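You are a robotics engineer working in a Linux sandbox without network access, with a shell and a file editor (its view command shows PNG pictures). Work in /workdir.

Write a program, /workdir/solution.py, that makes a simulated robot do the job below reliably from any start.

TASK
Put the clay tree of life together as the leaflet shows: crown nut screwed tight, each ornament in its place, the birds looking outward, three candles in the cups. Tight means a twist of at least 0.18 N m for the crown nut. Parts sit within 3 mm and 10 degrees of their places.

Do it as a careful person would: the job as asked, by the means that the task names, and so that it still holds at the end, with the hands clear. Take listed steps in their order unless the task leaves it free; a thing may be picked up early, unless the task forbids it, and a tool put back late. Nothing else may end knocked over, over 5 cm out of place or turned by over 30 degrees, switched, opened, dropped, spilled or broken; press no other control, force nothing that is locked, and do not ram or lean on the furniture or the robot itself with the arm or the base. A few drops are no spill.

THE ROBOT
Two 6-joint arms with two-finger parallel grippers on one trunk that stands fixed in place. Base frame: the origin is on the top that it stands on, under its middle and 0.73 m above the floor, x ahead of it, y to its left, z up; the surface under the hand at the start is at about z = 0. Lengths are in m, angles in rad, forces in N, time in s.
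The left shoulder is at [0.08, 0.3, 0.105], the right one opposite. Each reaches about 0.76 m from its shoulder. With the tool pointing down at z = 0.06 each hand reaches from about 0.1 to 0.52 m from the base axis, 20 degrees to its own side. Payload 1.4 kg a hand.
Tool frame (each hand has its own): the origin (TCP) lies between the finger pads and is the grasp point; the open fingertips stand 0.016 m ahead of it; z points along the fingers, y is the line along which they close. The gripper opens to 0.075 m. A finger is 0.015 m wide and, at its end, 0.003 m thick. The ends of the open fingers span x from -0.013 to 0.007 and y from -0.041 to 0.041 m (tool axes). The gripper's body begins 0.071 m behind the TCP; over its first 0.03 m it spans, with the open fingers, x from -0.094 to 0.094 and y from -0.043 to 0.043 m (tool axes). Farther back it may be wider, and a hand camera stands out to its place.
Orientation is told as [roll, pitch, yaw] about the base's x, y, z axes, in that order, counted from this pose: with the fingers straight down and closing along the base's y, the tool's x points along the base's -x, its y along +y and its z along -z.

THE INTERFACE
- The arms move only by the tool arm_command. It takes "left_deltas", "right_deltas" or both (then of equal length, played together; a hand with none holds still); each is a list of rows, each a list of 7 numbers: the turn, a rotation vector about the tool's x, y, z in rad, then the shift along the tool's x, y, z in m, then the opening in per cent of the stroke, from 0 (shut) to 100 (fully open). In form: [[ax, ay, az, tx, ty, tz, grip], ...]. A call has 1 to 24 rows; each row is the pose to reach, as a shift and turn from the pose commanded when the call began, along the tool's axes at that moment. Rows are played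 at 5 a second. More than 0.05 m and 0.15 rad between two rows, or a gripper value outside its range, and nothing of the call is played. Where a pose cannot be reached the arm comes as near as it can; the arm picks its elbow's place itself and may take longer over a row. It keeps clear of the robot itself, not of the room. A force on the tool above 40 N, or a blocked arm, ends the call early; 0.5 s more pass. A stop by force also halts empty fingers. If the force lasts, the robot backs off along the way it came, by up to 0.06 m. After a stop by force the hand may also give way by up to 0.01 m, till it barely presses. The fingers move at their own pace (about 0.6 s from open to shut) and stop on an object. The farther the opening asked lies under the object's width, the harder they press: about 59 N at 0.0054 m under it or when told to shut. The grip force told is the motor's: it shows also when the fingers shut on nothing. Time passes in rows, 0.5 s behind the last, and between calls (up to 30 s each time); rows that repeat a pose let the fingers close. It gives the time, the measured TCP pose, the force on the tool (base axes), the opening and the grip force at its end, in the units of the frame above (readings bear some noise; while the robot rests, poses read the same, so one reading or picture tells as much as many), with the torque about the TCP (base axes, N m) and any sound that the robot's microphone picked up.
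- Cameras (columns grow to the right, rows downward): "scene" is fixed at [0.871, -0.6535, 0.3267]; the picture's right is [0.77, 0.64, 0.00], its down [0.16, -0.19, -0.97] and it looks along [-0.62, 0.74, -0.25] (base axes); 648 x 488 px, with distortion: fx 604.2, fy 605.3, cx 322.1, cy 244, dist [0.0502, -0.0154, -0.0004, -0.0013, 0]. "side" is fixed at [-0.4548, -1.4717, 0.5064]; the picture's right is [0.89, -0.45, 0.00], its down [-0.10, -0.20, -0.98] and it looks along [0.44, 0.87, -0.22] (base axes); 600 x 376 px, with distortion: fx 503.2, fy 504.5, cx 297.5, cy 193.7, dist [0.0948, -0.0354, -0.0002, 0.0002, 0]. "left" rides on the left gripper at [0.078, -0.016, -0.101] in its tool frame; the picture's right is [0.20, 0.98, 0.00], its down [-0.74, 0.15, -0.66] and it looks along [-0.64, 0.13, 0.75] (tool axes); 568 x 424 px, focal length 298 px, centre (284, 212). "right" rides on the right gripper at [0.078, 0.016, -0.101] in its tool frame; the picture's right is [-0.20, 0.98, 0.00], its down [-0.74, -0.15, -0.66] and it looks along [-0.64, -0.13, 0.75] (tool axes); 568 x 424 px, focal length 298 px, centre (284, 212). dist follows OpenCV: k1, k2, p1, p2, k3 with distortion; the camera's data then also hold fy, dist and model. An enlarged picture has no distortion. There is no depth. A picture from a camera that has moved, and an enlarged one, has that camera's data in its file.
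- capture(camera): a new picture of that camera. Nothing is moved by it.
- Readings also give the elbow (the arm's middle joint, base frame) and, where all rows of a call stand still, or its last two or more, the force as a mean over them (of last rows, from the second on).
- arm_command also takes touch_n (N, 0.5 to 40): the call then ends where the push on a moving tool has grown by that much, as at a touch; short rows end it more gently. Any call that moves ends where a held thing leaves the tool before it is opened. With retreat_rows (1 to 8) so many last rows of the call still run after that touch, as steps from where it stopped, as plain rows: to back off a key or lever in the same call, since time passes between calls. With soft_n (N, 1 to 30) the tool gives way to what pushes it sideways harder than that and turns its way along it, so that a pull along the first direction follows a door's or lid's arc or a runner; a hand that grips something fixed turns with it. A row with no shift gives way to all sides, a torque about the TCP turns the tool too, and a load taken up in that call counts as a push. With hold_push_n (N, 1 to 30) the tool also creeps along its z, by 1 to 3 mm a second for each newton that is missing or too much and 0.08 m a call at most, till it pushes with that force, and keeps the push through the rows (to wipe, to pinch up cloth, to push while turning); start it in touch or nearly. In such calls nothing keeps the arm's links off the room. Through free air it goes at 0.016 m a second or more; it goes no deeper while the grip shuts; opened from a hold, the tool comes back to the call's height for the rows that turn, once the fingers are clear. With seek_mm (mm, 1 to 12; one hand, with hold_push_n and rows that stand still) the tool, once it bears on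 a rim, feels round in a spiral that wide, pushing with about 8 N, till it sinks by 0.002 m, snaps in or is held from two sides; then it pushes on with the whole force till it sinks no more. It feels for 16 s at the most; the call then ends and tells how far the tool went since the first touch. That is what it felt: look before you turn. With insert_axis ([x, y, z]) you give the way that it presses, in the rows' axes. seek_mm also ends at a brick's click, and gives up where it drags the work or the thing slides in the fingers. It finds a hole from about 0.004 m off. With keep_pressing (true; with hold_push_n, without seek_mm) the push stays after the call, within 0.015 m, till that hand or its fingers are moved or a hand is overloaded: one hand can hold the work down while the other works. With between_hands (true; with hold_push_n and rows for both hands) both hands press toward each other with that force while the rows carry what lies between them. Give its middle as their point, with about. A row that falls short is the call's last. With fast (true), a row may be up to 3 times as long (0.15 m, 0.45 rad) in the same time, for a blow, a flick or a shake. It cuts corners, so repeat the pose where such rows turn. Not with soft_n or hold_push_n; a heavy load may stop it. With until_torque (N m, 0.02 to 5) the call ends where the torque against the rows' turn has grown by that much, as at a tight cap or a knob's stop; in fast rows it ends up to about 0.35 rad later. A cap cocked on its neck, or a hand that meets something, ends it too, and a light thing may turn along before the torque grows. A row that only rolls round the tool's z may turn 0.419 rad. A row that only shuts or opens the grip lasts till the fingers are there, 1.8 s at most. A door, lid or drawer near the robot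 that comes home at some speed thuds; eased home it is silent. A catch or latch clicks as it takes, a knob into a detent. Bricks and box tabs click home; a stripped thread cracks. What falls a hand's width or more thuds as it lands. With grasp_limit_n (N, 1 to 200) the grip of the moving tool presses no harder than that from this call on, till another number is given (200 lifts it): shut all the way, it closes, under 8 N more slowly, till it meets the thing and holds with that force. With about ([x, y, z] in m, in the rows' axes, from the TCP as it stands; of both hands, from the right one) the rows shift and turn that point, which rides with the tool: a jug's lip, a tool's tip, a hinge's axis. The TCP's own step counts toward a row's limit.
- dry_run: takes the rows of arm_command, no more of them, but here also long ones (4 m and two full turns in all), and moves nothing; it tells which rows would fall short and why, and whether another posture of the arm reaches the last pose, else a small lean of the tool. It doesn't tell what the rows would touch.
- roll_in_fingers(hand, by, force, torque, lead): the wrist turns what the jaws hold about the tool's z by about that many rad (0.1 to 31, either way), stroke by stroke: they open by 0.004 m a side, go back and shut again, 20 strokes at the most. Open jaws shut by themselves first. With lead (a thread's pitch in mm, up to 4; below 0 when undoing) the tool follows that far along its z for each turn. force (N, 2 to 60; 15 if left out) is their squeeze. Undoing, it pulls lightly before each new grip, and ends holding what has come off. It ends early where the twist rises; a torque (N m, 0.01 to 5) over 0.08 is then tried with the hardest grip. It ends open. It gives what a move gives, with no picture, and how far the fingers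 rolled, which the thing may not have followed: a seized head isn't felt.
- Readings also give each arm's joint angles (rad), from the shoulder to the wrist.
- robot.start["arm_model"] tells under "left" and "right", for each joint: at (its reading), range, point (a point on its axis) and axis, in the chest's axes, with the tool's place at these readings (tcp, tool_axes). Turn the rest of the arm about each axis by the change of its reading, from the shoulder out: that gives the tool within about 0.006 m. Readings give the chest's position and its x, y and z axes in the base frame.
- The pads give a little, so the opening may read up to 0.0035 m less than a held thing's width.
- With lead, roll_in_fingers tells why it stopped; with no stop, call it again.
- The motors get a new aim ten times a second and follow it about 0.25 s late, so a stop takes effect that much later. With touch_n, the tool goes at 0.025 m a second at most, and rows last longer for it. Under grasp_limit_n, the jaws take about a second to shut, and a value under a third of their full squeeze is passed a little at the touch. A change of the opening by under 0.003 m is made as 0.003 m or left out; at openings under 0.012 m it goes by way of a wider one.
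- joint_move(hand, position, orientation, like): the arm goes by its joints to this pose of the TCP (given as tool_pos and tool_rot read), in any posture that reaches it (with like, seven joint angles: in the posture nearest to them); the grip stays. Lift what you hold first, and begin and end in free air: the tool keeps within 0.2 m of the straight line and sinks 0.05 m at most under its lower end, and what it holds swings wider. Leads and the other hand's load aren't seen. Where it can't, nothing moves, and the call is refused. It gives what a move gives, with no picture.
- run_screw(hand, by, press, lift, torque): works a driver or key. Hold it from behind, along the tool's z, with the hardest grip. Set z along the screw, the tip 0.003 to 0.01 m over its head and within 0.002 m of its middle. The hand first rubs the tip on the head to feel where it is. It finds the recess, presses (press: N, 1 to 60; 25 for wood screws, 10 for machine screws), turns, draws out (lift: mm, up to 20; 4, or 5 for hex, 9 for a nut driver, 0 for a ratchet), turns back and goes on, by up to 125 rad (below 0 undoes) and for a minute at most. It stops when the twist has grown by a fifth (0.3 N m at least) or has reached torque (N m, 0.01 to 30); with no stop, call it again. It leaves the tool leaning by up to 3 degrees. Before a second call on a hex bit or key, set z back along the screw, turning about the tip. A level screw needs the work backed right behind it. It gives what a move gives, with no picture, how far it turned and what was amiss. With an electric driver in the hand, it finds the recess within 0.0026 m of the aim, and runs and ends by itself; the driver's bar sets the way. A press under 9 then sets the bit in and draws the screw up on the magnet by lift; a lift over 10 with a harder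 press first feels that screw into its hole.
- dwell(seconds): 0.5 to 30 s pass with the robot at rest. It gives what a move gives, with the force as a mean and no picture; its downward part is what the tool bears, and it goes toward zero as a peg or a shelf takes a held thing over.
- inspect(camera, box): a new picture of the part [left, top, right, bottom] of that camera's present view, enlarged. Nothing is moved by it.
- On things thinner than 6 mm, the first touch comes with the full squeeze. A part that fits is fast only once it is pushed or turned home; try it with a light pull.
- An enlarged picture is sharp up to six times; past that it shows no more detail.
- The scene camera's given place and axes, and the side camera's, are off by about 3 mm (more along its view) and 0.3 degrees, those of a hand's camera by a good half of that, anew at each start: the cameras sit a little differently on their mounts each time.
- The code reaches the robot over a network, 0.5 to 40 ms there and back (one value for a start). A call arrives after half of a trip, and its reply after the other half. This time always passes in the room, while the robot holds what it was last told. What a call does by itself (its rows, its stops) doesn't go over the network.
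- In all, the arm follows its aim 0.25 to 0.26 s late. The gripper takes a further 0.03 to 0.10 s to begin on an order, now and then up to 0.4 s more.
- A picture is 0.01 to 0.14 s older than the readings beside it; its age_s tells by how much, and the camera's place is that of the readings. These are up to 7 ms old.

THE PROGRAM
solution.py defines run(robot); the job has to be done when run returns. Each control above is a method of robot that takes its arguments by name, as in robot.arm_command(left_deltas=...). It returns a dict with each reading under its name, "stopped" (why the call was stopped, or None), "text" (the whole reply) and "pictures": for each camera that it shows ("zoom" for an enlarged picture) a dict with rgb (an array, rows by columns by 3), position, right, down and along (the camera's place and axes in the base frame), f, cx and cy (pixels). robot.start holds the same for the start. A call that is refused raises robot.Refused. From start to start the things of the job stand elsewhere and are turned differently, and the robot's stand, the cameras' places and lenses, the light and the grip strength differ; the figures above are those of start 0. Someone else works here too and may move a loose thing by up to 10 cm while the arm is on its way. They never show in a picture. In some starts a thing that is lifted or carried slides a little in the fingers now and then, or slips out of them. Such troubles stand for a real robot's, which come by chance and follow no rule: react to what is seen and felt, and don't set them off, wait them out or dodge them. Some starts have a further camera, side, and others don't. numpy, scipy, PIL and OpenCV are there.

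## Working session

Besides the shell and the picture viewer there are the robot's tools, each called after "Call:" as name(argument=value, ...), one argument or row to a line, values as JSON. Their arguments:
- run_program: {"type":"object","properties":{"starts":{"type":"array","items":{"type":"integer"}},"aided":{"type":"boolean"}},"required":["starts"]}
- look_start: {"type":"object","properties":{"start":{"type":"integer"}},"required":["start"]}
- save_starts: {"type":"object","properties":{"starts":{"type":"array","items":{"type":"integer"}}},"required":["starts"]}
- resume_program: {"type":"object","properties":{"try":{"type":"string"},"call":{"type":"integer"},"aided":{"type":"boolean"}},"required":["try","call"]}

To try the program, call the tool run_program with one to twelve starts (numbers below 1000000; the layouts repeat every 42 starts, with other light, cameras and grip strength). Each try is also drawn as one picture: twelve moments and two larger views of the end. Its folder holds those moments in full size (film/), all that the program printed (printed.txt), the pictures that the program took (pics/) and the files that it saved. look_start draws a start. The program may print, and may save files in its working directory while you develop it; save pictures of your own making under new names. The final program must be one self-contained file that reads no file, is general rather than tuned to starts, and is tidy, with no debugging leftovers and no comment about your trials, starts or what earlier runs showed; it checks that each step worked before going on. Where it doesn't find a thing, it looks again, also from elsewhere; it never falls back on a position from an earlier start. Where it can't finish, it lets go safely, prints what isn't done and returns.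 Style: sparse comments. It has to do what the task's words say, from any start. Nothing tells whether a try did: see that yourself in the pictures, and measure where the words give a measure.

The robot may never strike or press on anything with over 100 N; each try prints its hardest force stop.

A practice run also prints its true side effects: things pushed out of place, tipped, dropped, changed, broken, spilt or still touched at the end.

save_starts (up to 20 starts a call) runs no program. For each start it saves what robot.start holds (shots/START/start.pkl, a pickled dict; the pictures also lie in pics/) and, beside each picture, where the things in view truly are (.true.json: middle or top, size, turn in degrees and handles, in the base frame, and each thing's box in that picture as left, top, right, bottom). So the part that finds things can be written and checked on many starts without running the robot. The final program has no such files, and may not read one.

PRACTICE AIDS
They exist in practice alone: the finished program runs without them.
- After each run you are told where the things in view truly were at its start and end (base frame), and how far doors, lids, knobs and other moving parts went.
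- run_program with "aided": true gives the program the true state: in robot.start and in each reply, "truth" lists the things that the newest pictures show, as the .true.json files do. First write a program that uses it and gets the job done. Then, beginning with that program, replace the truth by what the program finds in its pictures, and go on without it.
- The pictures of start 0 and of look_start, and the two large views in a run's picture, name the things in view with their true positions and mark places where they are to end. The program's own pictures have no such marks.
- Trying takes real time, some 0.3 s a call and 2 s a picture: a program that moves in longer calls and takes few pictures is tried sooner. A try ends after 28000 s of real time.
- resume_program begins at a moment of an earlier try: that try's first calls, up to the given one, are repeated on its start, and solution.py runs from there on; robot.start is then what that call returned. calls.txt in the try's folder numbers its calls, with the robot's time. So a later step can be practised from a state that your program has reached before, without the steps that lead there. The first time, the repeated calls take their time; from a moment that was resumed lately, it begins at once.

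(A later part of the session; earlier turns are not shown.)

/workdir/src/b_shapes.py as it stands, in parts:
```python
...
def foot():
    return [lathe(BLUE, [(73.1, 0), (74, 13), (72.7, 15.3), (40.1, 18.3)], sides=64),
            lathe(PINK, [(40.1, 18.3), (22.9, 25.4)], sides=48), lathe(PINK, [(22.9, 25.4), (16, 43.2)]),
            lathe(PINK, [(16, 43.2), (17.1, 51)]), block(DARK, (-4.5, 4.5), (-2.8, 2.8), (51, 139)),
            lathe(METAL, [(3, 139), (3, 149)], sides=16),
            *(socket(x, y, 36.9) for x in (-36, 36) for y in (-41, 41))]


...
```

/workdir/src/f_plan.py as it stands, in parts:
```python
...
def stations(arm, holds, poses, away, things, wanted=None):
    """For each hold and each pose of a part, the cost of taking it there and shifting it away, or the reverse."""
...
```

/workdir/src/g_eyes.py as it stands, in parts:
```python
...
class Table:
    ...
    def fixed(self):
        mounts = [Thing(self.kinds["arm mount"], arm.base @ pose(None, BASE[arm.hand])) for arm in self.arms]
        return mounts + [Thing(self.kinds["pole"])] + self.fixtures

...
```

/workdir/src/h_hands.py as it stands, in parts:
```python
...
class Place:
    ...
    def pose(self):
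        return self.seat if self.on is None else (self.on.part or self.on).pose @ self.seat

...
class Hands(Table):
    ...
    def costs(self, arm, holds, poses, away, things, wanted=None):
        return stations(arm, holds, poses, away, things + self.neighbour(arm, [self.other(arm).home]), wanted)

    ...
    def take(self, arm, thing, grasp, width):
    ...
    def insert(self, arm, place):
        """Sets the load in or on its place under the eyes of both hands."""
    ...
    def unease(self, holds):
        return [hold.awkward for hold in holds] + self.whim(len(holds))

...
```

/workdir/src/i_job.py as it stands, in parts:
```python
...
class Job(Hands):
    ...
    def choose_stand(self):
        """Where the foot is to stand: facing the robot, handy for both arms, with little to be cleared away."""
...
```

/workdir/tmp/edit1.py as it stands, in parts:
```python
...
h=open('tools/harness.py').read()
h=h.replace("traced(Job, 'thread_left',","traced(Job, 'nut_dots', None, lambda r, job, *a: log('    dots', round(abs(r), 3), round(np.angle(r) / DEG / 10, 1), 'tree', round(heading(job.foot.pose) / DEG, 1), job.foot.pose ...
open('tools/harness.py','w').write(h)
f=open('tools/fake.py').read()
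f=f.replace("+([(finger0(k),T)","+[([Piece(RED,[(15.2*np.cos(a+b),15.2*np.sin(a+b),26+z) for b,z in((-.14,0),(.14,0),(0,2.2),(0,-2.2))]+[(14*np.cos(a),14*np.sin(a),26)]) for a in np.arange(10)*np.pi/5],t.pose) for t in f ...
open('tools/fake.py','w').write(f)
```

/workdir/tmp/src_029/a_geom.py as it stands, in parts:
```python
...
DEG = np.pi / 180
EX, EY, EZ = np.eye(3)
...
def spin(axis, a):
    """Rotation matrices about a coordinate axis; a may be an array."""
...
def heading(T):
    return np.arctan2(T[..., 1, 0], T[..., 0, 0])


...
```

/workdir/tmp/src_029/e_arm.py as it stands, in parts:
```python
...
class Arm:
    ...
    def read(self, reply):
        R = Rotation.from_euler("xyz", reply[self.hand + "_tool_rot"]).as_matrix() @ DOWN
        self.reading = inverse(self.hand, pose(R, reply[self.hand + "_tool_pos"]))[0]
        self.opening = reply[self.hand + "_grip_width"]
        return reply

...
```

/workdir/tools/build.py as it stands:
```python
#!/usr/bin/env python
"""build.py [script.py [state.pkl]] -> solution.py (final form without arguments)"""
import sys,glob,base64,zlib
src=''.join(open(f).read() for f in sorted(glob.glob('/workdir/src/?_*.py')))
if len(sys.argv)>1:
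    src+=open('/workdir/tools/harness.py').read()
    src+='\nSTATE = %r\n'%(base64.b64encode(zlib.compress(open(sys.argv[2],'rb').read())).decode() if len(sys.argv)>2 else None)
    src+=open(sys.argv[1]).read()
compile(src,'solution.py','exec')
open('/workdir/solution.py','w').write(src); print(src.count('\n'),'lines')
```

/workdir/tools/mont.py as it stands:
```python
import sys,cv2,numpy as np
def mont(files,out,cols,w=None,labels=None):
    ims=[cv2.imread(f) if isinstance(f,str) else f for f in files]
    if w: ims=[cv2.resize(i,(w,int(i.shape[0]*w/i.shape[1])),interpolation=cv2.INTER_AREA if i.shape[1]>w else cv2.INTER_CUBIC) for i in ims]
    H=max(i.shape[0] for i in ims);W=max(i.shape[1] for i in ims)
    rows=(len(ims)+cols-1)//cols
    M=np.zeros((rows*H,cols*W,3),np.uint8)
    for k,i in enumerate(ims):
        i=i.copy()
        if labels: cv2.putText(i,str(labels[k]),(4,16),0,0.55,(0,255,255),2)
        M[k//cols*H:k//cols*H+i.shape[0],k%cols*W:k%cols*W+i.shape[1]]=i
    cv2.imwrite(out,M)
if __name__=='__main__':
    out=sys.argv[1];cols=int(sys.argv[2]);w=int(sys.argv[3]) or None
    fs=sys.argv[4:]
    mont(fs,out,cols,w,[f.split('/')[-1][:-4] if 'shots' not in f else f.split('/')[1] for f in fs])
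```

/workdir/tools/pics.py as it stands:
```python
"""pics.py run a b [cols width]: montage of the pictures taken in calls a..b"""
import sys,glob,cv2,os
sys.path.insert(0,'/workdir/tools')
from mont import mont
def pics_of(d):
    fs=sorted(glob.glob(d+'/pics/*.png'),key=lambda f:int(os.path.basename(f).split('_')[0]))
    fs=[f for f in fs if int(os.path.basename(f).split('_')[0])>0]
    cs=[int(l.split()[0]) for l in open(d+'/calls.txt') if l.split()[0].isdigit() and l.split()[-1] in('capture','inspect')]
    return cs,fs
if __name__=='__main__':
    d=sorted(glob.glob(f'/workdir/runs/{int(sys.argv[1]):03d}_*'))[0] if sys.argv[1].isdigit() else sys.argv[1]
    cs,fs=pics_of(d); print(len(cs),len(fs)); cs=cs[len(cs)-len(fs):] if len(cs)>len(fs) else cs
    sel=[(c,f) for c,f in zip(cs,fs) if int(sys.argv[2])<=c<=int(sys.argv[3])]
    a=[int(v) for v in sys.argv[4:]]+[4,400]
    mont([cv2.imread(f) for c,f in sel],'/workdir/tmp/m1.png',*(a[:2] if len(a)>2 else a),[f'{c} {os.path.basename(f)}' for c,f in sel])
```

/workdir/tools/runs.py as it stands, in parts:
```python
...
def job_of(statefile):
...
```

```bash
cd /workdir && cat > tmp/t6.py <<'EOF'
exec(open('tools/dev.py').read()); exec(open('tools/runs.py').read())
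import time
job=job_of('tmp/off13/state_0113_stand_foot_foot.pkl')
xs=np.arange(0.24,0.45,0.03); ys=np.arange(-0.45,0.01,0.05)
for name in ('long bough','short bough'):
  place=job.named[name]; kind=place.kind
  for yaw in (-120,-105,-90,-75,-60):
    t0=time.time()
    stands=np.array([pose(spin(2,yaw*DEG),[x,y,0]) for x in xs for y in ys])
    poses=((stands@place.seat)[:,None]@kind.copies).reshape(-1,4,4)
    c=np.array([(stations(arm,kind.holds,poses,place.rise*EZ,job.fixed()[:3])+np.array([h.awkward for h in kind.holds])[:,None]).reshape(len(kind.holds),len(xs),len(ys),-1).min((0,3)) for arm in job.arms])
    print(name,yaw,round(time.time()-t0,2)); print(np.hstack([c[0],c[1]]).round(1))
EOF
python tmp/t6.py
```

```text
long bough -120 0.03
[[inf inf inf inf 1.4 1.3 1.2 0.7 0.6 0.6 inf inf inf 0.7 0.5 0.4 0.4 0.4 0.4 0.4]
 [inf inf inf inf inf 1.3 1.2 1.  0.7 0.7 inf inf 1.3 0.7 0.5 0.4 0.4 0.4 0.4 0.4]
 [inf inf inf inf inf inf 1.4 1.4 0.8 0.8 inf inf 1.  0.6 0.5 0.4 0.4 0.4 0.4 0.4]
 [inf inf inf inf inf inf inf 2.  inf 1.2 inf inf 1.  0.7 0.5 0.5 0.4 0.4 0.4 0.4]
 [inf inf inf inf inf inf inf inf inf inf inf 2.4 1.  0.7 0.6 0.5 0.5 0.4 0.4 0.5]
 [inf inf inf inf inf inf inf inf inf inf inf 2.1 1.1 0.8 0.7 0.6 0.5 0.5 0.5 0.5]
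 [inf inf inf inf inf inf inf inf inf inf inf 3.1 1.2 1.  0.8 0.7 0.6 0.6 0.6 0.6]
 [inf inf inf inf inf inf inf inf inf inf inf inf 1.3 1.  0.9 0.8 0.8 0.7 0.7 0.9]]
long bough -105 0.03
[[inf inf inf 1.2 1.1 1.  1.  0.6 0.5 0.5 1.1 2.7 inf inf 0.7 0.5 0.4 0.4 0.4 0.4]
 [inf inf inf 1.4 1.2 1.1 1.  0.6 0.6 0.5 1.2 inf inf 2.  0.7 0.5 0.4 0.4 0.4 0.4]
 [inf inf inf inf 1.3 1.2 1.1 0.9 0.6 0.6 1.4 inf inf 1.3 0.7 0.5 0.5 0.5 0.4 0.4]
 [inf inf inf inf 1.4 1.3 1.1 1.1 0.7 0.7 1.6 inf inf 1.1 0.7 0.6 0.5 0.5 0.5 0.5]
 [inf inf inf inf inf 1.3 1.3 1.2 1.2 0.7 2.8 inf inf 1.1 0.7 0.6 0.5 0.5 0.5 0.5]
 [inf inf inf inf inf inf 1.4 1.3 1.3 1.  inf inf inf 1.3 0.8 0.6 0.6 0.5 0.5 0.6]
 [inf inf inf inf inf inf inf 1.6 1.5 2.6 inf inf inf 1.6 1.  0.8 0.7 0.6 0.6 0.7]
 [inf inf inf inf inf inf inf inf inf inf inf inf inf inf 1.1 0.9 0.8 0.8 0.8 1.1]]
long bough -90 0.04
[[inf inf 1.3 1.1 1.  0.9 0.8 0.5 0.4 0.4 0.9 0.9 3.9 inf inf 0.7 0.5 0.5 0.5 0.4]
 [inf inf inf 1.2 1.1 1.  0.9 0.6 0.5 0.5 1.  1.  2.5 inf 3.  0.7 0.6 0.5 0.5 0.5]
 [inf inf inf 1.2 1.1 1.  0.9 0.6 0.5 0.5 1.1 1.1 2.4 inf 2.7 0.7 0.6 0.5 0.5 0.5]
 [inf inf inf 1.3 1.2 1.1 1.  0.9 0.6 0.5 1.1 1.2 2.8 inf 3.6 0.8 0.6 0.6 0.5 0.5]
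 [inf inf inf inf 1.2 1.1 1.1 1.  0.6 0.6 1.3 1.3 inf inf inf 0.9 0.7 0.6 0.6 0.6]
 [inf inf inf inf 1.4 1.2 1.1 1.  1.  0.6 1.4 1.5 inf inf inf 1.  0.7 0.7 0.6 0.6]
 [inf inf inf inf inf 1.3 1.3 1.1 1.1 1.1 1.5 2.  inf inf inf 1.7 0.9 0.7 0.7 1.1]
 [inf inf inf inf inf 3.9 1.4 1.3 1.3 1.3 2.3 inf inf inf inf inf 1.8 1.1 1.4 1.3]]
long bough -75 0.03
[[inf inf 1.2 1.1 1.  0.9 0.6 0.5 0.4 0.4 0.8 0.8 0.8 inf inf 3.4 0.7 0.6 0.5 0.5]
 [inf inf 1.2 1.1 1.  0.9 0.8 0.5 0.4 0.4 0.9 0.8 0.8 1.8 inf inf 0.8 0.6 0.6 0.6]
 [inf inf 1.9 1.1 1.  0.9 0.8 0.5 0.5 0.4 1.  0.9 0.9 1.3 inf inf 0.9 0.7 0.6 0.6]
 [inf inf inf 1.1 1.1 1.  0.9 0.7 0.5 0.5 1.  1.  1.  1.2 inf inf 1.1 0.8 0.7 0.7]
 [inf inf inf 1.2 1.1 1.  0.9 0.9 0.6 0.5 1.1 1.  1.  1.3 inf inf 2.8 0.9 0.8 0.7]
 [inf inf inf 1.7 1.2 1.1 1.  0.9 0.7 0.6 1.2 1.1 1.2 1.4 inf inf inf 1.9 1.1 1.5]
 [inf inf inf inf 1.3 1.2 1.1 1.  0.9 0.7 1.3 1.3 1.3 1.7 inf inf inf inf inf inf]
 [inf inf inf inf 1.7 1.3 1.2 1.1 1.  1.  1.4 1.4 1.4 inf inf inf inf inf inf inf]]
long bough -60 0.04
[[inf inf 1.4 1.1 1.  0.9 0.6 0.5 0.4 0.4 0.8 0.7 0.7 0.7 inf inf inf 0.9 0.7 0.7]
 [inf inf 1.4 1.1 1.  0.9 0.8 0.5 0.4 0.4 0.8 0.7 0.7 0.7 1.2 inf inf 1.2 0.8 0.7]
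 [inf inf inf 1.1 1.  0.9 0.8 0.5 0.4 0.4 0.9 0.8 0.8 0.8 0.9 inf inf inf 1.  0.9]
 [inf inf inf 1.1 1.  0.9 0.9 0.6 0.5 0.4 1.  0.9 0.8 0.8 0.9 inf inf inf inf 2.4]
 [inf inf inf 1.2 1.1 1.  0.9 0.8 0.5 0.5 1.1 1.  0.9 0.9 1.  1.9 inf inf inf inf]
 [inf inf inf 1.3 1.1 1.  0.9 0.9 0.6 0.5 1.1 1.  1.  1.  1.  1.8 inf inf inf inf]
 [inf inf inf inf 1.2 1.  1.  0.9 0.8 0.6 1.2 1.1 1.1 1.1 1.1 2.4 inf inf inf inf]
 [inf inf inf inf 1.3 1.2 1.1 1.  0.9 0.9 1.3 1.3 1.2 1.2 1.2 inf inf inf inf inf]]
short bough -120 0.2
[[inf inf 2.9 2.7 1.2 0.9 0.7 0.7 0.6 0.6 2.6 2.5 2.5 2.2 0.6 0.4 0.4 0.3 0.3 0.3]
 [inf inf inf 2.7 2.7 0.9 0.8 0.7 0.7 0.7 2.6 2.5 2.4 0.9 0.5 0.4 0.4 0.3 0.3 0.3]
 [inf inf inf 2.8 2.7 2.  0.9 0.8 0.8 0.9 2.7 2.6 1.8 0.7 0.5 0.4 0.4 0.3 0.3 0.3]
 [inf inf inf 2.9 2.7 2.7 1.1 1.  1.  1.2 2.7 2.6 1.3 0.7 0.5 0.4 0.4 0.4 0.4 0.4]
 [inf inf inf inf 2.8 2.7 1.5 1.3 1.4 2.  2.8 2.7 1.2 0.8 0.6 0.4 0.4 0.4 0.4 0.4]
 [inf inf inf inf 3.  2.8 2.7 1.9 2.5 2.5 2.9 2.8 1.2 0.8 0.7 0.5 0.4 0.4 0.4 0.4]
 [inf inf inf inf inf 2.9 2.8 2.7 2.6 2.5 3.  2.4 1.3 0.9 0.8 0.6 0.5 0.5 0.4 0.4]
 [inf inf inf inf inf 3.  2.9 2.8 2.7 2.5 3.1 2.5 1.4 1.1 0.9 0.7 0.6 0.6 0.6 0.6]]
short bough -105 0.2
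[[inf inf 2.9 2.3 0.8 0.7 0.6 0.5 0.5 0.4 1.2 2.5 2.5 2.5 1.4 0.6 0.4 0.4 0.3 0.3]
 [inf inf 3.1 2.7 0.8 0.7 0.6 0.5 0.5 0.5 1.3 2.5 2.4 2.4 0.9 0.5 0.4 0.4 0.4 0.4]
 [inf inf inf 2.7 1.  0.8 0.7 0.6 0.6 0.6 1.6 2.5 2.4 2.4 0.8 0.5 0.4 0.4 0.4 0.4]
 [inf inf inf 2.7 2.7 0.9 0.8 0.7 0.6 0.6 2.1 2.6 2.5 2.3 0.8 0.5 0.5 0.4 0.4 0.4]
 [inf inf inf 2.9 2.7 1.1 0.9 0.8 0.7 0.7 2.7 2.6 2.5 1.8 0.8 0.6 0.5 0.5 0.5 0.4]
 [inf inf inf 5.6 2.8 2.7 1.  0.9 0.8 0.8 2.8 2.7 2.6 1.8 0.9 0.7 0.5 0.5 0.5 0.5]
 [inf inf inf inf 2.9 2.8 2.8 1.  0.9 0.9 2.9 2.8 2.7 1.9 1.1 0.8 0.6 0.6 0.5 0.5]
 [inf inf inf inf 3.4 2.9 2.9 2.3 1.4 1.2 3.  2.9 2.9 2.3 1.2 0.9 0.8 0.7 0.7 0.7]]
short bough -90 0.23
[[inf inf 2.9 0.8 0.7 0.6 0.5 0.4 0.4 0.4 0.8 1.1 2.6 2.5 2.5 1.  0.5 0.4 0.4 0.4]
 [inf inf 3.4 0.9 0.8 0.6 0.5 0.4 0.4 0.4 0.9 1.1 2.4 2.4 2.4 0.9 0.6 0.5 0.4 0.4]
 [inf inf inf 2.8 0.8 0.7 0.6 0.5 0.5 0.4 0.9 1.1 2.4 2.4 2.4 0.9 0.6 0.5 0.5 0.5]
 [inf inf inf 2.8 0.8 0.7 0.7 0.6 0.5 0.5 1.  1.2 2.4 2.4 2.4 0.9 0.6 0.6 0.5 0.5]
 [inf inf inf 2.9 1.1 0.8 0.7 0.6 0.5 0.5 1.1 1.4 2.5 2.4 2.4 1.1 0.7 0.6 0.5 0.5]
 [inf inf inf 3.6 2.8 0.9 0.8 0.7 0.6 0.6 1.3 1.7 2.6 2.5 2.4 1.4 0.8 0.7 0.6 0.6]
 [inf inf inf inf 2.9 1.5 0.9 0.8 0.7 0.6 1.5 2.  2.7 2.6 2.6 1.7 1.  0.8 0.7 0.7]
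 [inf inf inf inf 3.  2.8 1.1 1.  0.9 0.8 1.7 2.9 2.8 2.7 2.7 2.7 1.3 1.  0.9 0.8]]
short bough -75 0.22
[[inf inf 2.7 0.7 0.6 0.5 0.4 0.4 0.3 0.3 0.7 0.7 1.3 2.5 2.5 2.4 0.9 0.6 0.5 0.5]
 [inf inf 2.8 0.8 0.7 0.6 0.5 0.4 0.4 0.3 0.7 0.7 0.9 2.4 2.4 2.4 1.1 0.7 0.6 0.5]
 [inf inf 3.  0.9 0.7 0.6 0.5 0.4 0.4 0.4 0.8 0.8 0.9 2.4 2.4 2.4 1.4 0.7 0.6 0.6]
 [inf inf inf 2.7 0.7 0.6 0.5 0.5 0.4 0.4 0.9 0.8 0.9 2.1 2.4 2.4 1.8 0.9 0.7 0.7]
 [inf inf inf 2.8 0.8 0.7 0.6 0.5 0.4 0.4 0.9 0.9 1.  1.7 2.4 2.4 2.4 1.2 0.8 0.7]
 [inf inf inf 3.1 1.  0.8 0.7 0.6 0.5 0.5 1.1 1.  1.1 1.7 2.4 2.4 2.4 1.5 1.  0.9]
 [inf inf inf inf 2.9 0.9 0.8 0.7 0.6 0.5 1.1 1.1 1.2 1.8 2.5 2.4 2.5 2.5 1.4 1. ]
 [inf inf inf inf 3.1 1.2 0.9 0.8 0.8 0.7 1.3 1.3 1.4 2.2 2.6 2.6 2.6 2.6 2.6 1.4]]
short bough -60 0.22
[[inf inf 2.9 0.8 0.7 0.6 0.5 0.4 0.3 0.3 0.6 0.6 0.6 1.9 2.5 2.4 2.4 1.3 0.7 0.7]
 [inf inf 2.9 0.8 0.7 0.6 0.5 0.4 0.3 0.3 0.7 0.6 0.6 0.9 2.4 2.4 2.4 2.1 1.  0.8]
 [inf inf 3.4 0.9 0.7 0.6 0.5 0.4 0.4 0.3 0.7 0.6 0.6 0.7 1.6 2.4 2.4 2.4 1.4 1. ]
 [inf inf inf 2.7 0.7 0.6 0.5 0.4 0.4 0.4 0.8 0.7 0.7 0.7 1.  2.4 2.4 2.4 2.4 1.4]
 [inf inf inf 2.7 0.8 0.6 0.6 0.5 0.4 0.4 0.8 0.8 0.7 0.8 0.9 2.4 2.4 2.4 2.4 2.5]
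 [inf inf inf 2.9 0.9 0.7 0.6 0.5 0.4 0.4 0.9 0.9 0.8 0.8 1.  2.2 2.4 2.4 2.5 2.5]
 [inf inf inf 4.5 1.7 0.8 0.7 0.6 0.5 0.4 1.  1.  0.9 0.9 1.1 1.9 2.4 2.5 2.5 2.5]
 [inf inf inf inf 2.9 1.  0.9 0.7 0.6 0.6 1.1 1.1 1.  1.  1.2 2.1 2.5 2.5 2.5 2.5]]
```

```bash
cd /workdir && python - <<'EOF'
import sys
sys.path.insert(0,'tools'); from ed import sub
sub('i','''        self.steps[0].seat, self.stand_chosen = stands[np.argmin(cost)], True
''','''        best = np.argsort(cost)[:500]
        for place in (self.named["long bough"], self.named["short bough"]):
            holds, poses = place.kind.holds, (stands[best, None] @ place.seat @ place.kind.copies).reshape(-1, 4, 4)
            put = np.min([self.costs(arm, holds, poses, place.rise * EZ, self.fixed() + [self.unseen]) for arm in self.arms], 0)
            cost[best] += 2 * (put + self.unease(holds)[:, None]).min(0).reshape(len(best), -1).min(1).clip(0, 20)
        self.steps[0].seat, self.stand_chosen = stands[best[np.argmin(cost[best])]], True
''')
sub('i','''        for _ in range(batches * bool(np.isfinite(take.min()))):
''','''        hopeless = np.isinf(take.min()) or direct and np.isinf(put.min())
        for _ in range(0 if hopeless else batches):
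''')
EOF
cat > tmp/t7.py <<'EOF'
exec(open('tools/dev.py').read()); exec(open('tools/runs.py').read())
import time
for s in sys.argv[1:]:
    f=sorted(glob.glob(f'tmp/off{s}/state_*stand_foot*.pkl'))
    if not f: continue
    job=job_of(f[0]); t0=time.time(); job.choose_stand(); T=job.steps[0].seat
    print(s,'foot',job.foot.pose[:2,3],round(heading(job.foot.pose)/DEG),'->',T[:2,3].round(3),round(heading(T)/DEG),round(time.time()-t0,1))
EOF
python tmp/t7.py $(seq 0 41) 2>&1 | tail -45; cat tools/batch.sh
```

```text
0 foot [ 0.43 -0.02] -96 -> [ 0.37 -0.06] -105 6.7
1 foot [ 0.29 -0.06] -158 -> [ 0.29 -0.04] -120 6.9
2 foot [0.33 0.14] -76 -> [0.3  0.02] -90 7.1
3 foot [ 0.29 -0.09] -84 -> [0.29 0.  ] -105 7.9
4 foot [ 0.28 -0.03] -89 -> [ 0.28 -0.04] -89 6.9
5 foot [ 0.25 -0.24] -141 -> [ 0.29 -0.14] -90 6.9
6 foot [ 0.24 -0.02] 167 -> [0.25 0.  ] -90 7.7
7 foot [ 0.33 -0.07] -80 -> [ 0.33 -0.07] -80 6.6
8 foot [0.2 0. ] -70 -> [0.25 0.  ] -90 7.6
9 foot [0.23 0.02] -174 -> [0.24 0.  ] -90 8.3
10 foot [0.34 0.01] -124 -> [ 0.32 -0.01] -105 6.9
11 foot [ 0.32 -0.07] -20 -> [ 0.31 -0.04] -120 7.2
12 foot [0.34 0.03] -112 -> [0.34 0.04] -112 5.6
13 foot [ 0.34 -0.35] -103 -> [ 0.3  -0.25] -105 3.4
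14 foot [0.3  0.06] -92 -> [0.3  0.06] -92 5.6
15 foot [0.33 0.07] -167 -> [0.28 0.02] -75 9.4
16 foot [ 0.15 -0.07] -89 -> [0.28 0.  ] -105 8.4
17 foot [ 0.33 -0.2 ] -82 -> [ 0.3  -0.14] -90 3.8
18 foot [ 0.27 -0.03] -86 -> [ 0.29 -0.06] -105 5.0
19 foot [ 0.31 -0.09] -98 -> [ 0.31 -0.09] -98 4.1
20 foot [0.15 0.06] -138 -> [0.25 0.  ] -90 4.6
21 foot [ 0.3  -0.38] -130 -> [ 0.35 -0.35] -75 2.4
22 foot [ 0.24 -0.1 ] -89 -> [ 0.25 -0.04] -90 5.3
23 foot [ 0.31 -0.15] -81 -> [ 0.35 -0.13] -105 3.3
24 foot [ 0.18 -0.05] -161 -> [0.25 0.  ] -90 4.4
25 foot [ 0.33 -0.17] -99 -> [ 0.26 -0.13] -90 5.7
26 foot [0.34 0.05] -169 -> [0.3  0.01] -75 4.3
27 foot [ 0.43 -0.19] -89 -> [ 0.36 -0.16] -105 4.5
28 foot [0.42 0.07] -10 -> [0.31 0.01] -105 4.0
29 foot [0.28 0.03] -102 -> [0.28 0.03] -102 4.5
30 foot [ 0.3  -0.09] -98 -> [ 0.3  -0.07] -105 6.6
31 foot [ 0.34 -0.12] -25 -> [ 0.34 -0.08] -120 4.0
32 foot [ 0.28 -0.13] -86 -> [ 0.29 -0.08] -60 4.0
33 foot [0.33 0.04] -1 -> [0.28 0.  ] -105 4.6
34 foot [ 0.18 -0.02] -44 -> [0.24 0.  ] -90 5.0
35 foot [0.31 0.03] -88 -> [0.31 0.03] -88 4.3
36 foot [0.42 0.12] -162 -> [0.22 0.  ] -90 4.3
37 foot [ 0.3  -0.19] -88 -> [ 0.36 -0.14] -105 3.4
38 foot [ 0.31 -0.08] -119 -> [ 0.34 -0.05] -75 4.2
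39 foot [0.25 0.09] -78 -> [0.28 0.01] -75 4.8
40 foot [ 0.32 -0.08] -89 -> [ 0.29 -0.05] -105 4.8
41 foot [0.31 0.02] 2 -> [0.29 0.  ] -75 4.5
#!/bin/bash
# batch.sh tag "starts" [seed slip shove]
cd /workdir; tag=$1; cp solution.py tmp/sol_$tag.py; sed -i 's/DRAW = True/DRAW = False/' tmp/sol_$tag.py; mkdir -p tmp/b_$tag
for s in $2; do SRC=/workdir/tmp/sol_$tag.py timeout 900 nice python tools/offline.py $s $3 $4 $5 > tmp/b_$tag/$s.txt 2>&1; cp tmp/off$s/log.txt tmp/b_$tag/$s.log; done
touch tmp/b_$tag/done
```

```bash
cd /workdir && sed -i 's/best = np.argsort(cost)\[:500\]/best = np.argsort(cost)[:300]/' src/i_job.py && python tools/build.py tmp/empty.py && (nohup tools/batch.sh f1 "13" > /dev/null 2>&1 &) ; tools/batch.sh f2 "21"; sleep 20; grep -h "RESULT\|HITS" tmp/b_f1/*.txt tmp/b_f2/*.txt; tail -n 5 tmp/b_f1/13.txt tmp/b_f2/21.txt
```

```text
2582 lines
Still running in the background as job /tmp/bash_jobs.1000/b2657f7259d1 (pid 9976).
```

```bash
cd /workdir && cat /tmp/bash_jobs.1000/b2657f7259d1/stdout; for s in 13 21; do grep -n "^[A-Z]\|carry\|!!\|searched" tmp/off$s/log.txt | cut -c1-150 | head -90; done
```

```text
2582 lines
HITS 0 []
RESULT 21 FAIL ['teal bird', 'yellow bird', 'top candle', 'left candle', 'right candle'] False
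==> tmp/b_f1/13.txt <==

==> tmp/b_f2/21.txt <==
[call 6961 t 6591 real 757] pics 3305
EVENTS [('grip', 'foot', np.float64(0.1)), ('table', 'foot', np.float64(-0.0033)), ('grip', 'pomegranate', np.float64(0.0)), ('seated', 'pomegranate', [0.1, 0.1, -0.7]), ('grip', 'pomegranate', np.float64(0.2)), ('seated', 'pomegranate', [0.3, 0.1, -0.8]), ('grip', 'cactus', np.float64(-0.3)), ('seated', 'cactus', [-0.1, -0.2, -1.0]), ('grip', 'cactus', np.float64(-0.1)), ('table', 'cactus', np.float64(-0.003)), ('grip', 'cactus', np.float64(-0.1)), ('seated', 'cactus', [0.3, -0.4, -0.8]), ('grip', 'long bough', np.float64(-0.1)), ('table', 'long bough', np.float64(-0.0026)), ('grip', 'long bough', np.float64(0.3)), ('seated', 'long bough', [0.0, 0.4, -0.9]), ('grip', 'pink flower', np.float64(-0.3)), ('seated', 'pink flower', [-0.1, -0.5, -1.4]), ('grip', 'orange flower', np.float64(-0.1)), ('seated', 'orange flower', [-0.0, 0.2, -1.9]), ('grip', 'bead', np.float64(0.1)), ('seated', 'bead', [0.0, 0.1, -1.4]), ('grip', 'short bough', np.float64(-0.1)), ('seated', 'short bough', [-0.2, 0.3, -1.1]), ('grip', 'crown nut', np.float64(0.1)), ('seated', 'crown nut', [-0.1, 0.5, -0.8])]
HITS 0 []
start 21 sim 6591 calls 3657 pics 3308 real 756
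RESULT 21 FAIL ['teal bird', 'yellow bird', 'top candle', 'left candle', 'right candle'] False
1:BEGIN foot [call 2 t 0 real 2]
88:   searched: missing [] unsure [] [call 113 t 143 real 18]
92:STAND_FOOT foot [call 113 t 143 real 21]
94:FILL foot [call 113 t 143 real 23]
95:  carry foot [ 339.  -346.1   74.5] tilt 0 right cost 0.74 w 9.000000000000002 in part 20 on table 20 -> foot [ 300. -252.   -0.] [call 113 t 143 r
108:STAND_FOOT foot [call 130 t 161 real 23]
124:FILL front left pomegranate [call 149 t 205 real 25]
125:  carry pomegranate [164.3 -78.6  22. ] tilt 0 right cost 0.99 w 28.0 in part 0 on table 0 -> front left pomegranate [ 270.4 -206.6   21.6] [call 
154:FILL front right pomegranate [call 174 t 228 real 26]
155:  carry pomegranate [121.6 -24.5  22. ] tilt 0 right cost 1.2 w 28.0 in part 0 on table 0 -> front right pomegranate [ 251.7 -276.1   21.6] [call 
184:FILL back left cactus [call 202 t 259 real 28]
185:  carry cactus [109.8 104.4  27.1] tilt 0 right cost 0.97 w 24.5 in part 10 on table 10 -> back left cactus [ 349.6 -227.9   21.6] [call 202 t 259
214:FILL back right cactus [call 230 t 293 real 31]
215:  carry cactus [ 82.5 -96.1  27.1] tilt 0 right cost 1.05 w 24.5 in part 0 on table 0 -> back right cactus [ 330.9 -297.4   21.6] [call 230 t 293 
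244:FILL long bough [call 256 t 320 real 33]
245:  carry long bough [462.5  18.3  31.4] tilt 0 right cost 6.61 w 7.0 in part 40 on table 40 -> free spot [ 224.3 -443.4    0. ] [call 256 t 320 rea
258:FILL long bough [call 273 t 343 real 34]
259:  carry long bough [ 224.8 -443.2   31.4] tilt 0 right cost 4.16 w 7.0 in part 20 on table 20 -> long bough [ 300.7 -252.    50.5] [call 273 t 343
292:FILL pink flower [call 299 t 366 real 36]
293:  carry pink flower [ 141.3 -144.4   17.7] tilt 0 right cost 0.87 w 29.500000000000004 in part 10 on table 10 -> pink flower [ 324.1 -165.1   69. 
322:FILL orange flower [call 325 t 392 real 38]
323:  carry orange flower [190.8  36.3  17.7] tilt 0 right cost 1.11 w 29.500000000000004 in part 20 on table 20 -> orange flower [ 277.2 -338.9   69.
352:FILL bead [call 351 t 419 real 41]
353:  carry bead [  87.  -575.5   18. ] tilt 0 right cost 1.67 w 34.0 in part 20 on table 20 -> bead [ 300.7 -252.    76.3] [call 351 t 419 real 42]
383:FILL short bough [call 379 t 453 real 43]
384:  carry short bough [ 488.6 -470.6   20.8] tilt 0 right cost 3.04 w 33.2 in part 20 on table 20 -> short bough [ 300.7 -252.   112.2] [call 379 t 
414:FILL crown nut [call 408 t 489 real 46]
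415:  carry crown nut [ 487.6 -235.5   17. ] tilt 0 right cost 1.39 w 30.0 in part 20 on table 20 -> crown nut [ 300.7 -252.   144. ] [call 408 t 489 
445:SCREW crown nut [call 434 t 517 real 48]
446:  carry yellow bird [388.  -73.4   7.2] tilt 90 right cost 8.11 w 26.000000000000004 in part 90 on table 0 -> free spot [ 137.  -437.1    7.2] [ca
461:   searched: missing [] unsure [] [call 456 t 543 real 52]
462:SCREW crown nut [call 456 t 543 real 52]
463:  carry candle [ 429.4 -210.6   34. ] tilt 0 right cost 2.64 w 18.000000000000004 in part 20 on table 20 -> free spot [167.7  68.5   0. ] [call 45
476:SCREW crown nut [call 473 t 562 real 59]
1186:  !! TROUBLE Trouble the nut does not get tight ['<module>', 'run', 'work', 'screw', 'tighten'] [call 909 t 1020 real 101]
1187:RECOVER crown nut [call 909 t 1020 real 101]
1198:SCREW crown nut [call 926 t 1059 real 104]
2625:  !! TROUBLE Trouble the nut does not get tight ['<module>', 'run', 'work', 'screw', 'tighten'] [call 1719 t 1708 real 183]
2626:RECOVER crown nut [call 1719 t 1708 real 183]
2637:SCREW crown nut [call 1733 t 1736 real 188]
3993:  !! TROUBLE Trouble the nut does not get tight ['<module>', 'run', 'work', 'screw', 'tighten'] [call 2492 t 2401 real 270]
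3994:RECOVER crown nut [call 2492 t 2401 real 270]
4003:SCREW crown nut [call 2503 t 2425 real 275]
5359:  !! TROUBLE Trouble the nut does not get tight ['<module>', 'run', 'work', 'screw', 'tighten'] [call 3263 t 3093 real 355]
5360:RECOVER crown nut [call 3263 t 3093 real 355]
5371:SCREW crown nut [call 3277 t 3120 real 361]
6727:  !! TROUBLE Trouble the nut does not get tight ['<module>', 'run', 'work', 'screw', 'tighten'] [call 4037 t 3787 real 438]
6728:RECOVER crown nut [call 4037 t 3787 real 438]
6737:SCREW crown nut [call 4047 t 3806 real 443]
8115:  !! TROUBLE Trouble the nut does not get tight ['<module>', 'run', 'work', 'screw', 'tighten'] [call 4812 t 4486 real 525]
8116:RECOVER crown nut [call 4812 t 4486 real 525]
8131:SCREW crown nut [call 4835 t 4522 real 538]
9509:  !! TROUBLE Trouble the nut does not get tight ['<module>', 'run', 'work', 'screw', 'tighten'] [call 5601 t 5205 real 620]
9510:RECOVER crown nut [call 5601 t 5205 real 620]
9521:SCREW crown nut [call 5617 t 5240 real 626]
10948:  !! TROUBLE Trouble the nut does not get tight ['<module>', 'run', 'work', 'screw', 'tighten'] [call 6410 t 5889 real 709]
10949:RECOVER crown nut [call 6410 t 5889 real 709]
10960:SCREW crown nut [call 6425 t 5921 real 715]
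1:BEGIN foot [call 2 t 0 real 2]
82:   searched: missing [] unsure [] [call 109 t 143 real 18]
86:STAND_FOOT foot [call 109 t 143 real 20]
88:FILL foot [call 109 t 143 real 22]
89:  carry foot [ 296.3 -382.    74.5] tilt 0 right cost 0.97 w 9.000000000000002 in part 20 on table 20 -> foot [ 348. -348.   -0.] [call 109 t 143 r
102:STAND_FOOT foot [call 127 t 164 real 23]
118:FILL front left pomegranate [call 146 t 208 real 25]
119:  carry pomegranate [ 198.3 -219.5   22. ] tilt 0 right cost 1.34 w 28.0 in part 0 on table 0 -> front left pomegranate [ 298.9 -323.9   21.6] [ca
148:FILL front right pomegranate [call 171 t 232 real 26]
149:  carry pomegranate [ 483.8 -267.5   22. ] tilt 0 right cost 1.84 w 28.0 in part 0 on table 0 -> front right pomegranate [ 317.5 -393.4   21.6] [c
178:FILL back left cactus [call 198 t 263 real 28]
179:  carry cactus [ 109.4 -104.4   27.1] tilt 0 right cost 1.08 w 24.5 in part 10 on table 10 -> back left cactus [ 378.1 -302.7   21.6] [call 198 t 
208:FILL back right cactus [call 225 t 294 real 30]
209:  carry cactus [ 479.1 -111.7   12.8] tilt 91 right cost 7.76 w 26.000000000000004 in part 106 on table 15 -> free spot [ 153.2 -412.7   13.3] [ca
224:   searched: missing [] unsure [] [call 247 t 321 real 38]
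225:FILL back right cactus [call 247 t 321 real 38]
226:  carry cactus [ 143.4 -438.    12.8] tilt 91 right cost 3.45 w 24.5 in part 60 on table 31 -> back right cactus [ 396.7 -372.2   21.6] [call 247 
255:FILL long bough [call 273 t 349 real 41]
256:  carry long bough [555.1 -26.4  31.4] tilt 0 left cost 7.27 w 7.0 in part 40 on table 40 -> free spot [ 457.6 -153.8    0. ] [call 273 t 349 real
269:FILL long bough [call 290 t 370 real 44]
270:  carry long bough [ 457.6 -153.9   31.4] tilt 0 right cost 4.62 w 7.0 in part 20 on table 20 -> long bough [ 347.8 -348.    50.5] [call 290 t 370
303:FILL pink flower [call 318 t 405 real 46]
304:  carry pink flower [174.7 -49.   17.7] tilt 0 right cost 1.49 w 29.500000000000004 in part 20 on table 20 -> pink flower [ 324.4 -261.1   69. ] [
333:FILL orange flower [call 346 t 439 real 49]
334:  carry orange flower [ 443.  -451.1   17.7] tilt 0 right cost 2.4 w 29.500000000000004 in part 10 on table 10 -> orange flower [ 371.2 -435.    6
363:FILL bead [call 374 t 472 real 52]
364:  carry bead [ 214.6 -576.5   18. ] tilt 0 right cost 1.96 w 34.0 in part 20 on table 20 -> bead [ 347.8 -348.    76.3] [call 374 t 472 real 52]
394:FILL short bough [call 403 t 504 real 54]
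395:  carry short bough [ 437.8 -603.1   20.8] tilt 0 right cost 2.89 w 33.2 in part 30 on table 30 -> short bough [ 347.8 -348.   112.2] [call 403 t 
426:FILL crown nut [call 431 t 535 real 57]
427:  carry crown nut [ 145. -616.   17.] tilt 0 right cost 1.65 w 30.0 in part 20 on table 20 -> crown nut [ 347.8 -348.   144. ] [call 431 t 535 rea
456:SCREW crown nut [call 458 t 565 real 59]
1155:  !! TROUBLE Trouble the nut does not get tight ['<module>', 'run', 'work', 'screw', 'tighten'] [call 883 t 1033 real 100]
1156:RECOVER crown nut [call 883 t 1033 real 100]
1165:SCREW crown nut [call 894 t 1054 real 105]
2494:  !! TROUBLE Trouble the nut does not get tight ['<module>', 'run', 'work', 'screw', 'tighten'] [call 1632 t 1716 real 179]
2495:RECOVER crown nut [call 1632 t 1716 real 179]
2504:SCREW crown nut [call 1643 t 1737 real 184]
3833:  !! TROUBLE Trouble the nut does not get tight ['<module>', 'run', 'work', 'screw', 'tighten'] [call 2381 t 2399 real 259]
3834:RECOVER crown nut [call 2381 t 2399 real 259]
3843:SCREW crown nut [call 2392 t 2424 real 264]
5172:  !! TROUBLE Trouble the nut does not get tight ['<module>', 'run', 'work', 'screw', 'tighten'] [call 3130 t 3084 real 337]
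5173:RECOVER crown nut [call 3130 t 3084 real 337]
5182:SCREW crown nut [call 3142 t 3112 real 342]
6513:  !! TROUBLE Trouble the nut does not get tight ['<module>', 'run', 'work', 'screw', 'tighten'] [call 3877 t 3771 real 421]
6514:RECOVER crown nut [call 3877 t 3771 real 421]
6523:SCREW crown nut [call 3889 t 3799 real 426]
7901:  !! TROUBLE Trouble the nut does not get tight ['<module>', 'run', 'work', 'screw', 'tighten'] [call 4655 t 4482 real 507]
7902:RECOVER crown nut [call 4655 t 4482 real 507]
7911:SCREW crown nut [call 4667 t 4509 real 513]
9240:  !! TROUBLE Trouble the nut does not get tight ['<module>', 'run', 'work', 'screw', 'tighten'] [call 5405 t 5170 real 589]
9241:RECOVER crown nut [call 5405 t 5170 real 589]
9250:SCREW crown nut [call 5417 t 5198 real 594]
10628:  !! TROUBLE Trouble the nut does not get tight ['<module>', 'run', 'work', 'screw', 'tighten'] [call 6183 t 5881 real 671]
10629:RECOVER crown nut [call 6183 t 5881 real 671]
10638:SCREW crown nut [call 6194 t 5903 real 676]
12016:ABORT the nut does not get tight
12017:  !! TROUBLE Trouble the nut does not get tight ['<module>', 'run', 'work', 'screw', 'tighten'] [call 6959 t 6583 real 757]
```

```bash
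cd /workdir && pkill -f offline.py; grep -n -i "nut\|torque\|twist" tools/offline.py | cut -c1-260; sed -n 456,1155p tmp/off21/log.txt | grep -v "anchored\|follow_crown" | cut -c1-170 | sed -n 1,90p
```

```text
14:    if p.name=='crown nut': p.seat[2,3]=.1382
SCREW crown nut [call 458 t 565 real 59]
    stroke right w 30.0 tilt 30 by -120
       locate crown nut 1 0.94 deg [ 0.1 -0.2  0. ] mm [-0.  -0.3  0. ] d220 c462
       locate crown nut 2 0.92 deg [-0.1  0.1  0. ] mm [ 0.1  0.1 -0. ] d221 c464
       locate crown nut 2 0.93 deg [-0.1  0.1  0. ] mm [ 0.  0. -0.] d222 c466
    post 2 [-140.6  327.6   70.5] own [-89.9 -81.2  69.8] [call 467 t 580 real 60]
       thread_left crown nut 2 0.87 deg [ 0.1 -0.1 -0. ] mm [-0.   0.2  0. ] d225 c469
    thread left 5.8 [call 469 t 580 real 61]
    pinch 30.0 -> 30.0 0
    swivel -120 off [-0.  -0.1 -0.1] F [0, 0, 0] T [0, 0, 0] z 166.8
       thread_left crown nut 2 0.87 deg [ 0.  -0.1 -0. ] mm [-0.   0.1 -0.3] d229 c475
    thread left 5.48 [call 475 t 591 real 61]
    pinch 30.0 -> 30.0 0
    swivel -120 off [0.1 0.2 0. ] F [0, 0, 0] T [0, 0, 0] z 166.6
       thread_left crown nut 2 0.84 deg [ 0.1 -0.1 -0. ] mm [-0.1  0.1 -0.3] d233 c481
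    thread left 5.13 [call 481 t 602 real 62]
    pinch 30.0 -> 30.1 0
    swivel -120 off [ 0.1  0.1 -0. ] F [0, 0, 0] T [0, 0, 0] z 166.2
       thread_left crown nut 2 0.87 deg [-0.  -0.1 -0. ] mm [-0.   0.2 -0.3] d237 c487
    thread left 4.78 [call 487 t 613 real 62]
    pinch 30.0 -> 30.0 0
    swivel -120 off [ 0.1  0.2 -0. ] F [0, 0, 0] T [0, 0, 0] z 165.9
       thread_left crown nut 2 0.87 deg [ 0.1 -0.1 -0. ] mm [-0.   0.2 -0.3] d241 c493
    thread left 4.45 [call 493 t 624 real 63]
    pinch 30.0 -> 30.0 0
    swivel -120 off [-0.2 -0.1  0.1] F [0, 0, 0] T [0, 0, 0] z 165.6
       thread_left crown nut 2 0.86 deg [ 0.  0. -0.] mm [-0.   0.2 -0.3] d245 c499
    thread left 4.11 [call 499 t 634 real 63]
    pinch 30.0 -> 30.1 0
    swivel -120 off [-0.4 -0.2 -0.4] F [0, 0, 0] T [0, 0, 0] z 164.8
       thread_left crown nut 2 0.88 deg [-0.  0.  0.] mm [-0.1  0.2 -0.3] d249 c505
    thread left 3.79 [call 505 t 645 real 64]
    pinch 30.0 -> 30.0 0
    swivel -120 off [-0.  -0.1  0.1] F [0, 0, 0] T [0, 0, 0] z 165.0
       thread_left crown nut 2 0.87 deg [-0.1 -0.   0. ] mm [-0.   0.2 -0.3] d253 c511
    thread left 3.48 [call 511 t 656 real 64]
    pinch 30.0 -> 30.0 0
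    swivel -120 off [-0.3 -0.   0. ] F [0, 0, 0] T [0, 0, 0] z 164.6
       thread_left crown nut 2 0.84 deg [ 0.  -0.1 -0. ] mm [-0.   0.1 -0.3] d257 c517
    thread left 3.17 [call 517 t 667 real 65]
    pinch 30.0 -> 30.1 0
    swivel -120 off [-0.2  0.2 -0.1] F [0, 0, 0] T [0, 0, 0] z 164.2
       thread_left crown nut 2 0.87 deg [-0.1 -0.1 -0. ] mm [-0.1  0.2 -0.3] d261 c523
    thread left 2.84 [call 523 t 678 real 65]
    pinch 30.0 -> 30.0 0
    swivel -120 off [-0.1  0.  -0.2] F [0, 0, 0] T [0, 0, 0] z 163.7
       thread_left crown nut 2 0.87 deg [ 0.1 -0.1 -0. ] mm [-0.1  0.1 -0.3] d265 c529
    thread left 2.49 [call 529 t 688 real 66]
    pinch 30.0 -> 30.0 0
    swivel -120 off [-0.5 -0.  -0.1] F [0, 0, 0] T [0, 0, 0] z 163.5
       thread_left crown nut 2 0.85 deg [-0. -0. -0.] mm [-0.   0.2 -0.3] d269 c535
    thread left 2.16 [call 535 t 699 real 66]
    pinch 30.0 -> 30.1 0
    swivel -120 off [-0.2 -0.1 -0.1] F [0, 0, 0] T [0, 0, 0] z 163.2
       thread_left crown nut 2 0.88 deg [ 0.1 -0.1 -0. ] mm [-0.1  0.2 -0.3] d273 c541
    thread left 1.84 [call 541 t 710 real 67]
    pinch 30.0 -> 30.0 0
    swivel -120 off [-0.3  0.2 -0. ] F [0, 0, 0] T [0, 0, 0] z 162.9
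       thread_left crown nut 2 0.88 deg [ 0.  0. -0.] mm [-0.   0.2 -0.4] d277 c547
    thread left 1.47 [call 547 t 721 real 67]
    pinch 30.0 -> 30.0 0
    swivel -120 off [-0.2 -0.2 -0.1] F [0, 0, 0] T [0, 0, 0] z 162.5
       thread_left crown nut 2 0.85 deg [-0. -0. -0.] mm [ 0.   0.2 -0.3] d281 c553
    thread left 1.14 [call 553 t 732 real 68]
    pinch 30.0 -> 30.1 0
    swivel -120 off [-0.2  0.4 -0.1] F [0, 0, 0] T [0, 0, 0] z 162.1
       thread_left crown nut 2 0.88 deg [ 0.1 -0.  -0. ] mm [-0.1  0.1 -0.3] d285 c559
    thread left 0.81 [call 559 t 742 real 68]
    pinch 30.0 -> 30.0 0
    dots 0.157 -7.2 tree -74.9 [ 347.8 -348.2]
    swivel -12 off [-0.2 -0.2 -0.2] F [0, 0, 0] T [0, 0, 0] z 161.7
    dots 0.161 16.6 tree -74.9 [ 347.8 -348.2]
    swivel -24 off [-0.1  0.1 -0.1] F [0, 0, 0] T [0, 0, 0] z 161.8
    dots 0.159 4.6 tree -74.9 [ 347.7 -348.2]
    swivel -36 off [-0.1 -0.1 -0. ] F [0, 0, 0] T [0, 0, 0] z 161.9
    dots 0.158 -7.2 tree -75.0 [ 347.8 -348.2]
    swivel -48 off [-0.2  0.2 -0.1] F [0, 0, 0] T [0, 0, 0] z 161.8
    dots 0.153 16.8 tree -75.0 [ 347.8 -348.1]
    swivel -60 off [-0.2 -0.1  0.3] F [0, 0, 0] T [0, 0, 0] z 162.2
    dots 0.158 4.9 tree -75.0 [ 347.8 -348.1]
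    swivel -72 off [0.2 0.3 0. ] F [0, 0, 0] T [0, 0, 0] z 161.9
    dots 0.152 -7.1 tree -75.0 [ 347.8 -348. ]
    swivel -84 off [-0.1 -0.3 -0.1] F [0, 0, 0] T [0, 0, 0] z 161.8
    dots 0.154 16.7 tree -75.0 [ 347.8 -348. ]
    swivel -96 off [-0.1 -0.1 -0.1] F [0, 0, 0] T [0, 0, 0] z 161.8
    dots 0.156 4.8 tree -75.0 [ 347.8 -348. ]
    swivel -108 off [ 0.1 -0.   0.1] F [0, 0, 0] T [0, 0, 0] z 162.0
    dots 0.148 -7.1 tree -75.0 [ 347.8 -347.9]
    swivel -120 off [-0.  -0.1  0.2] F [0, 0, 0] T [0, 0, 0] z 162.1
    dots 0.155 16.8 tree -75.0 [ 347.9 -348. ]
```

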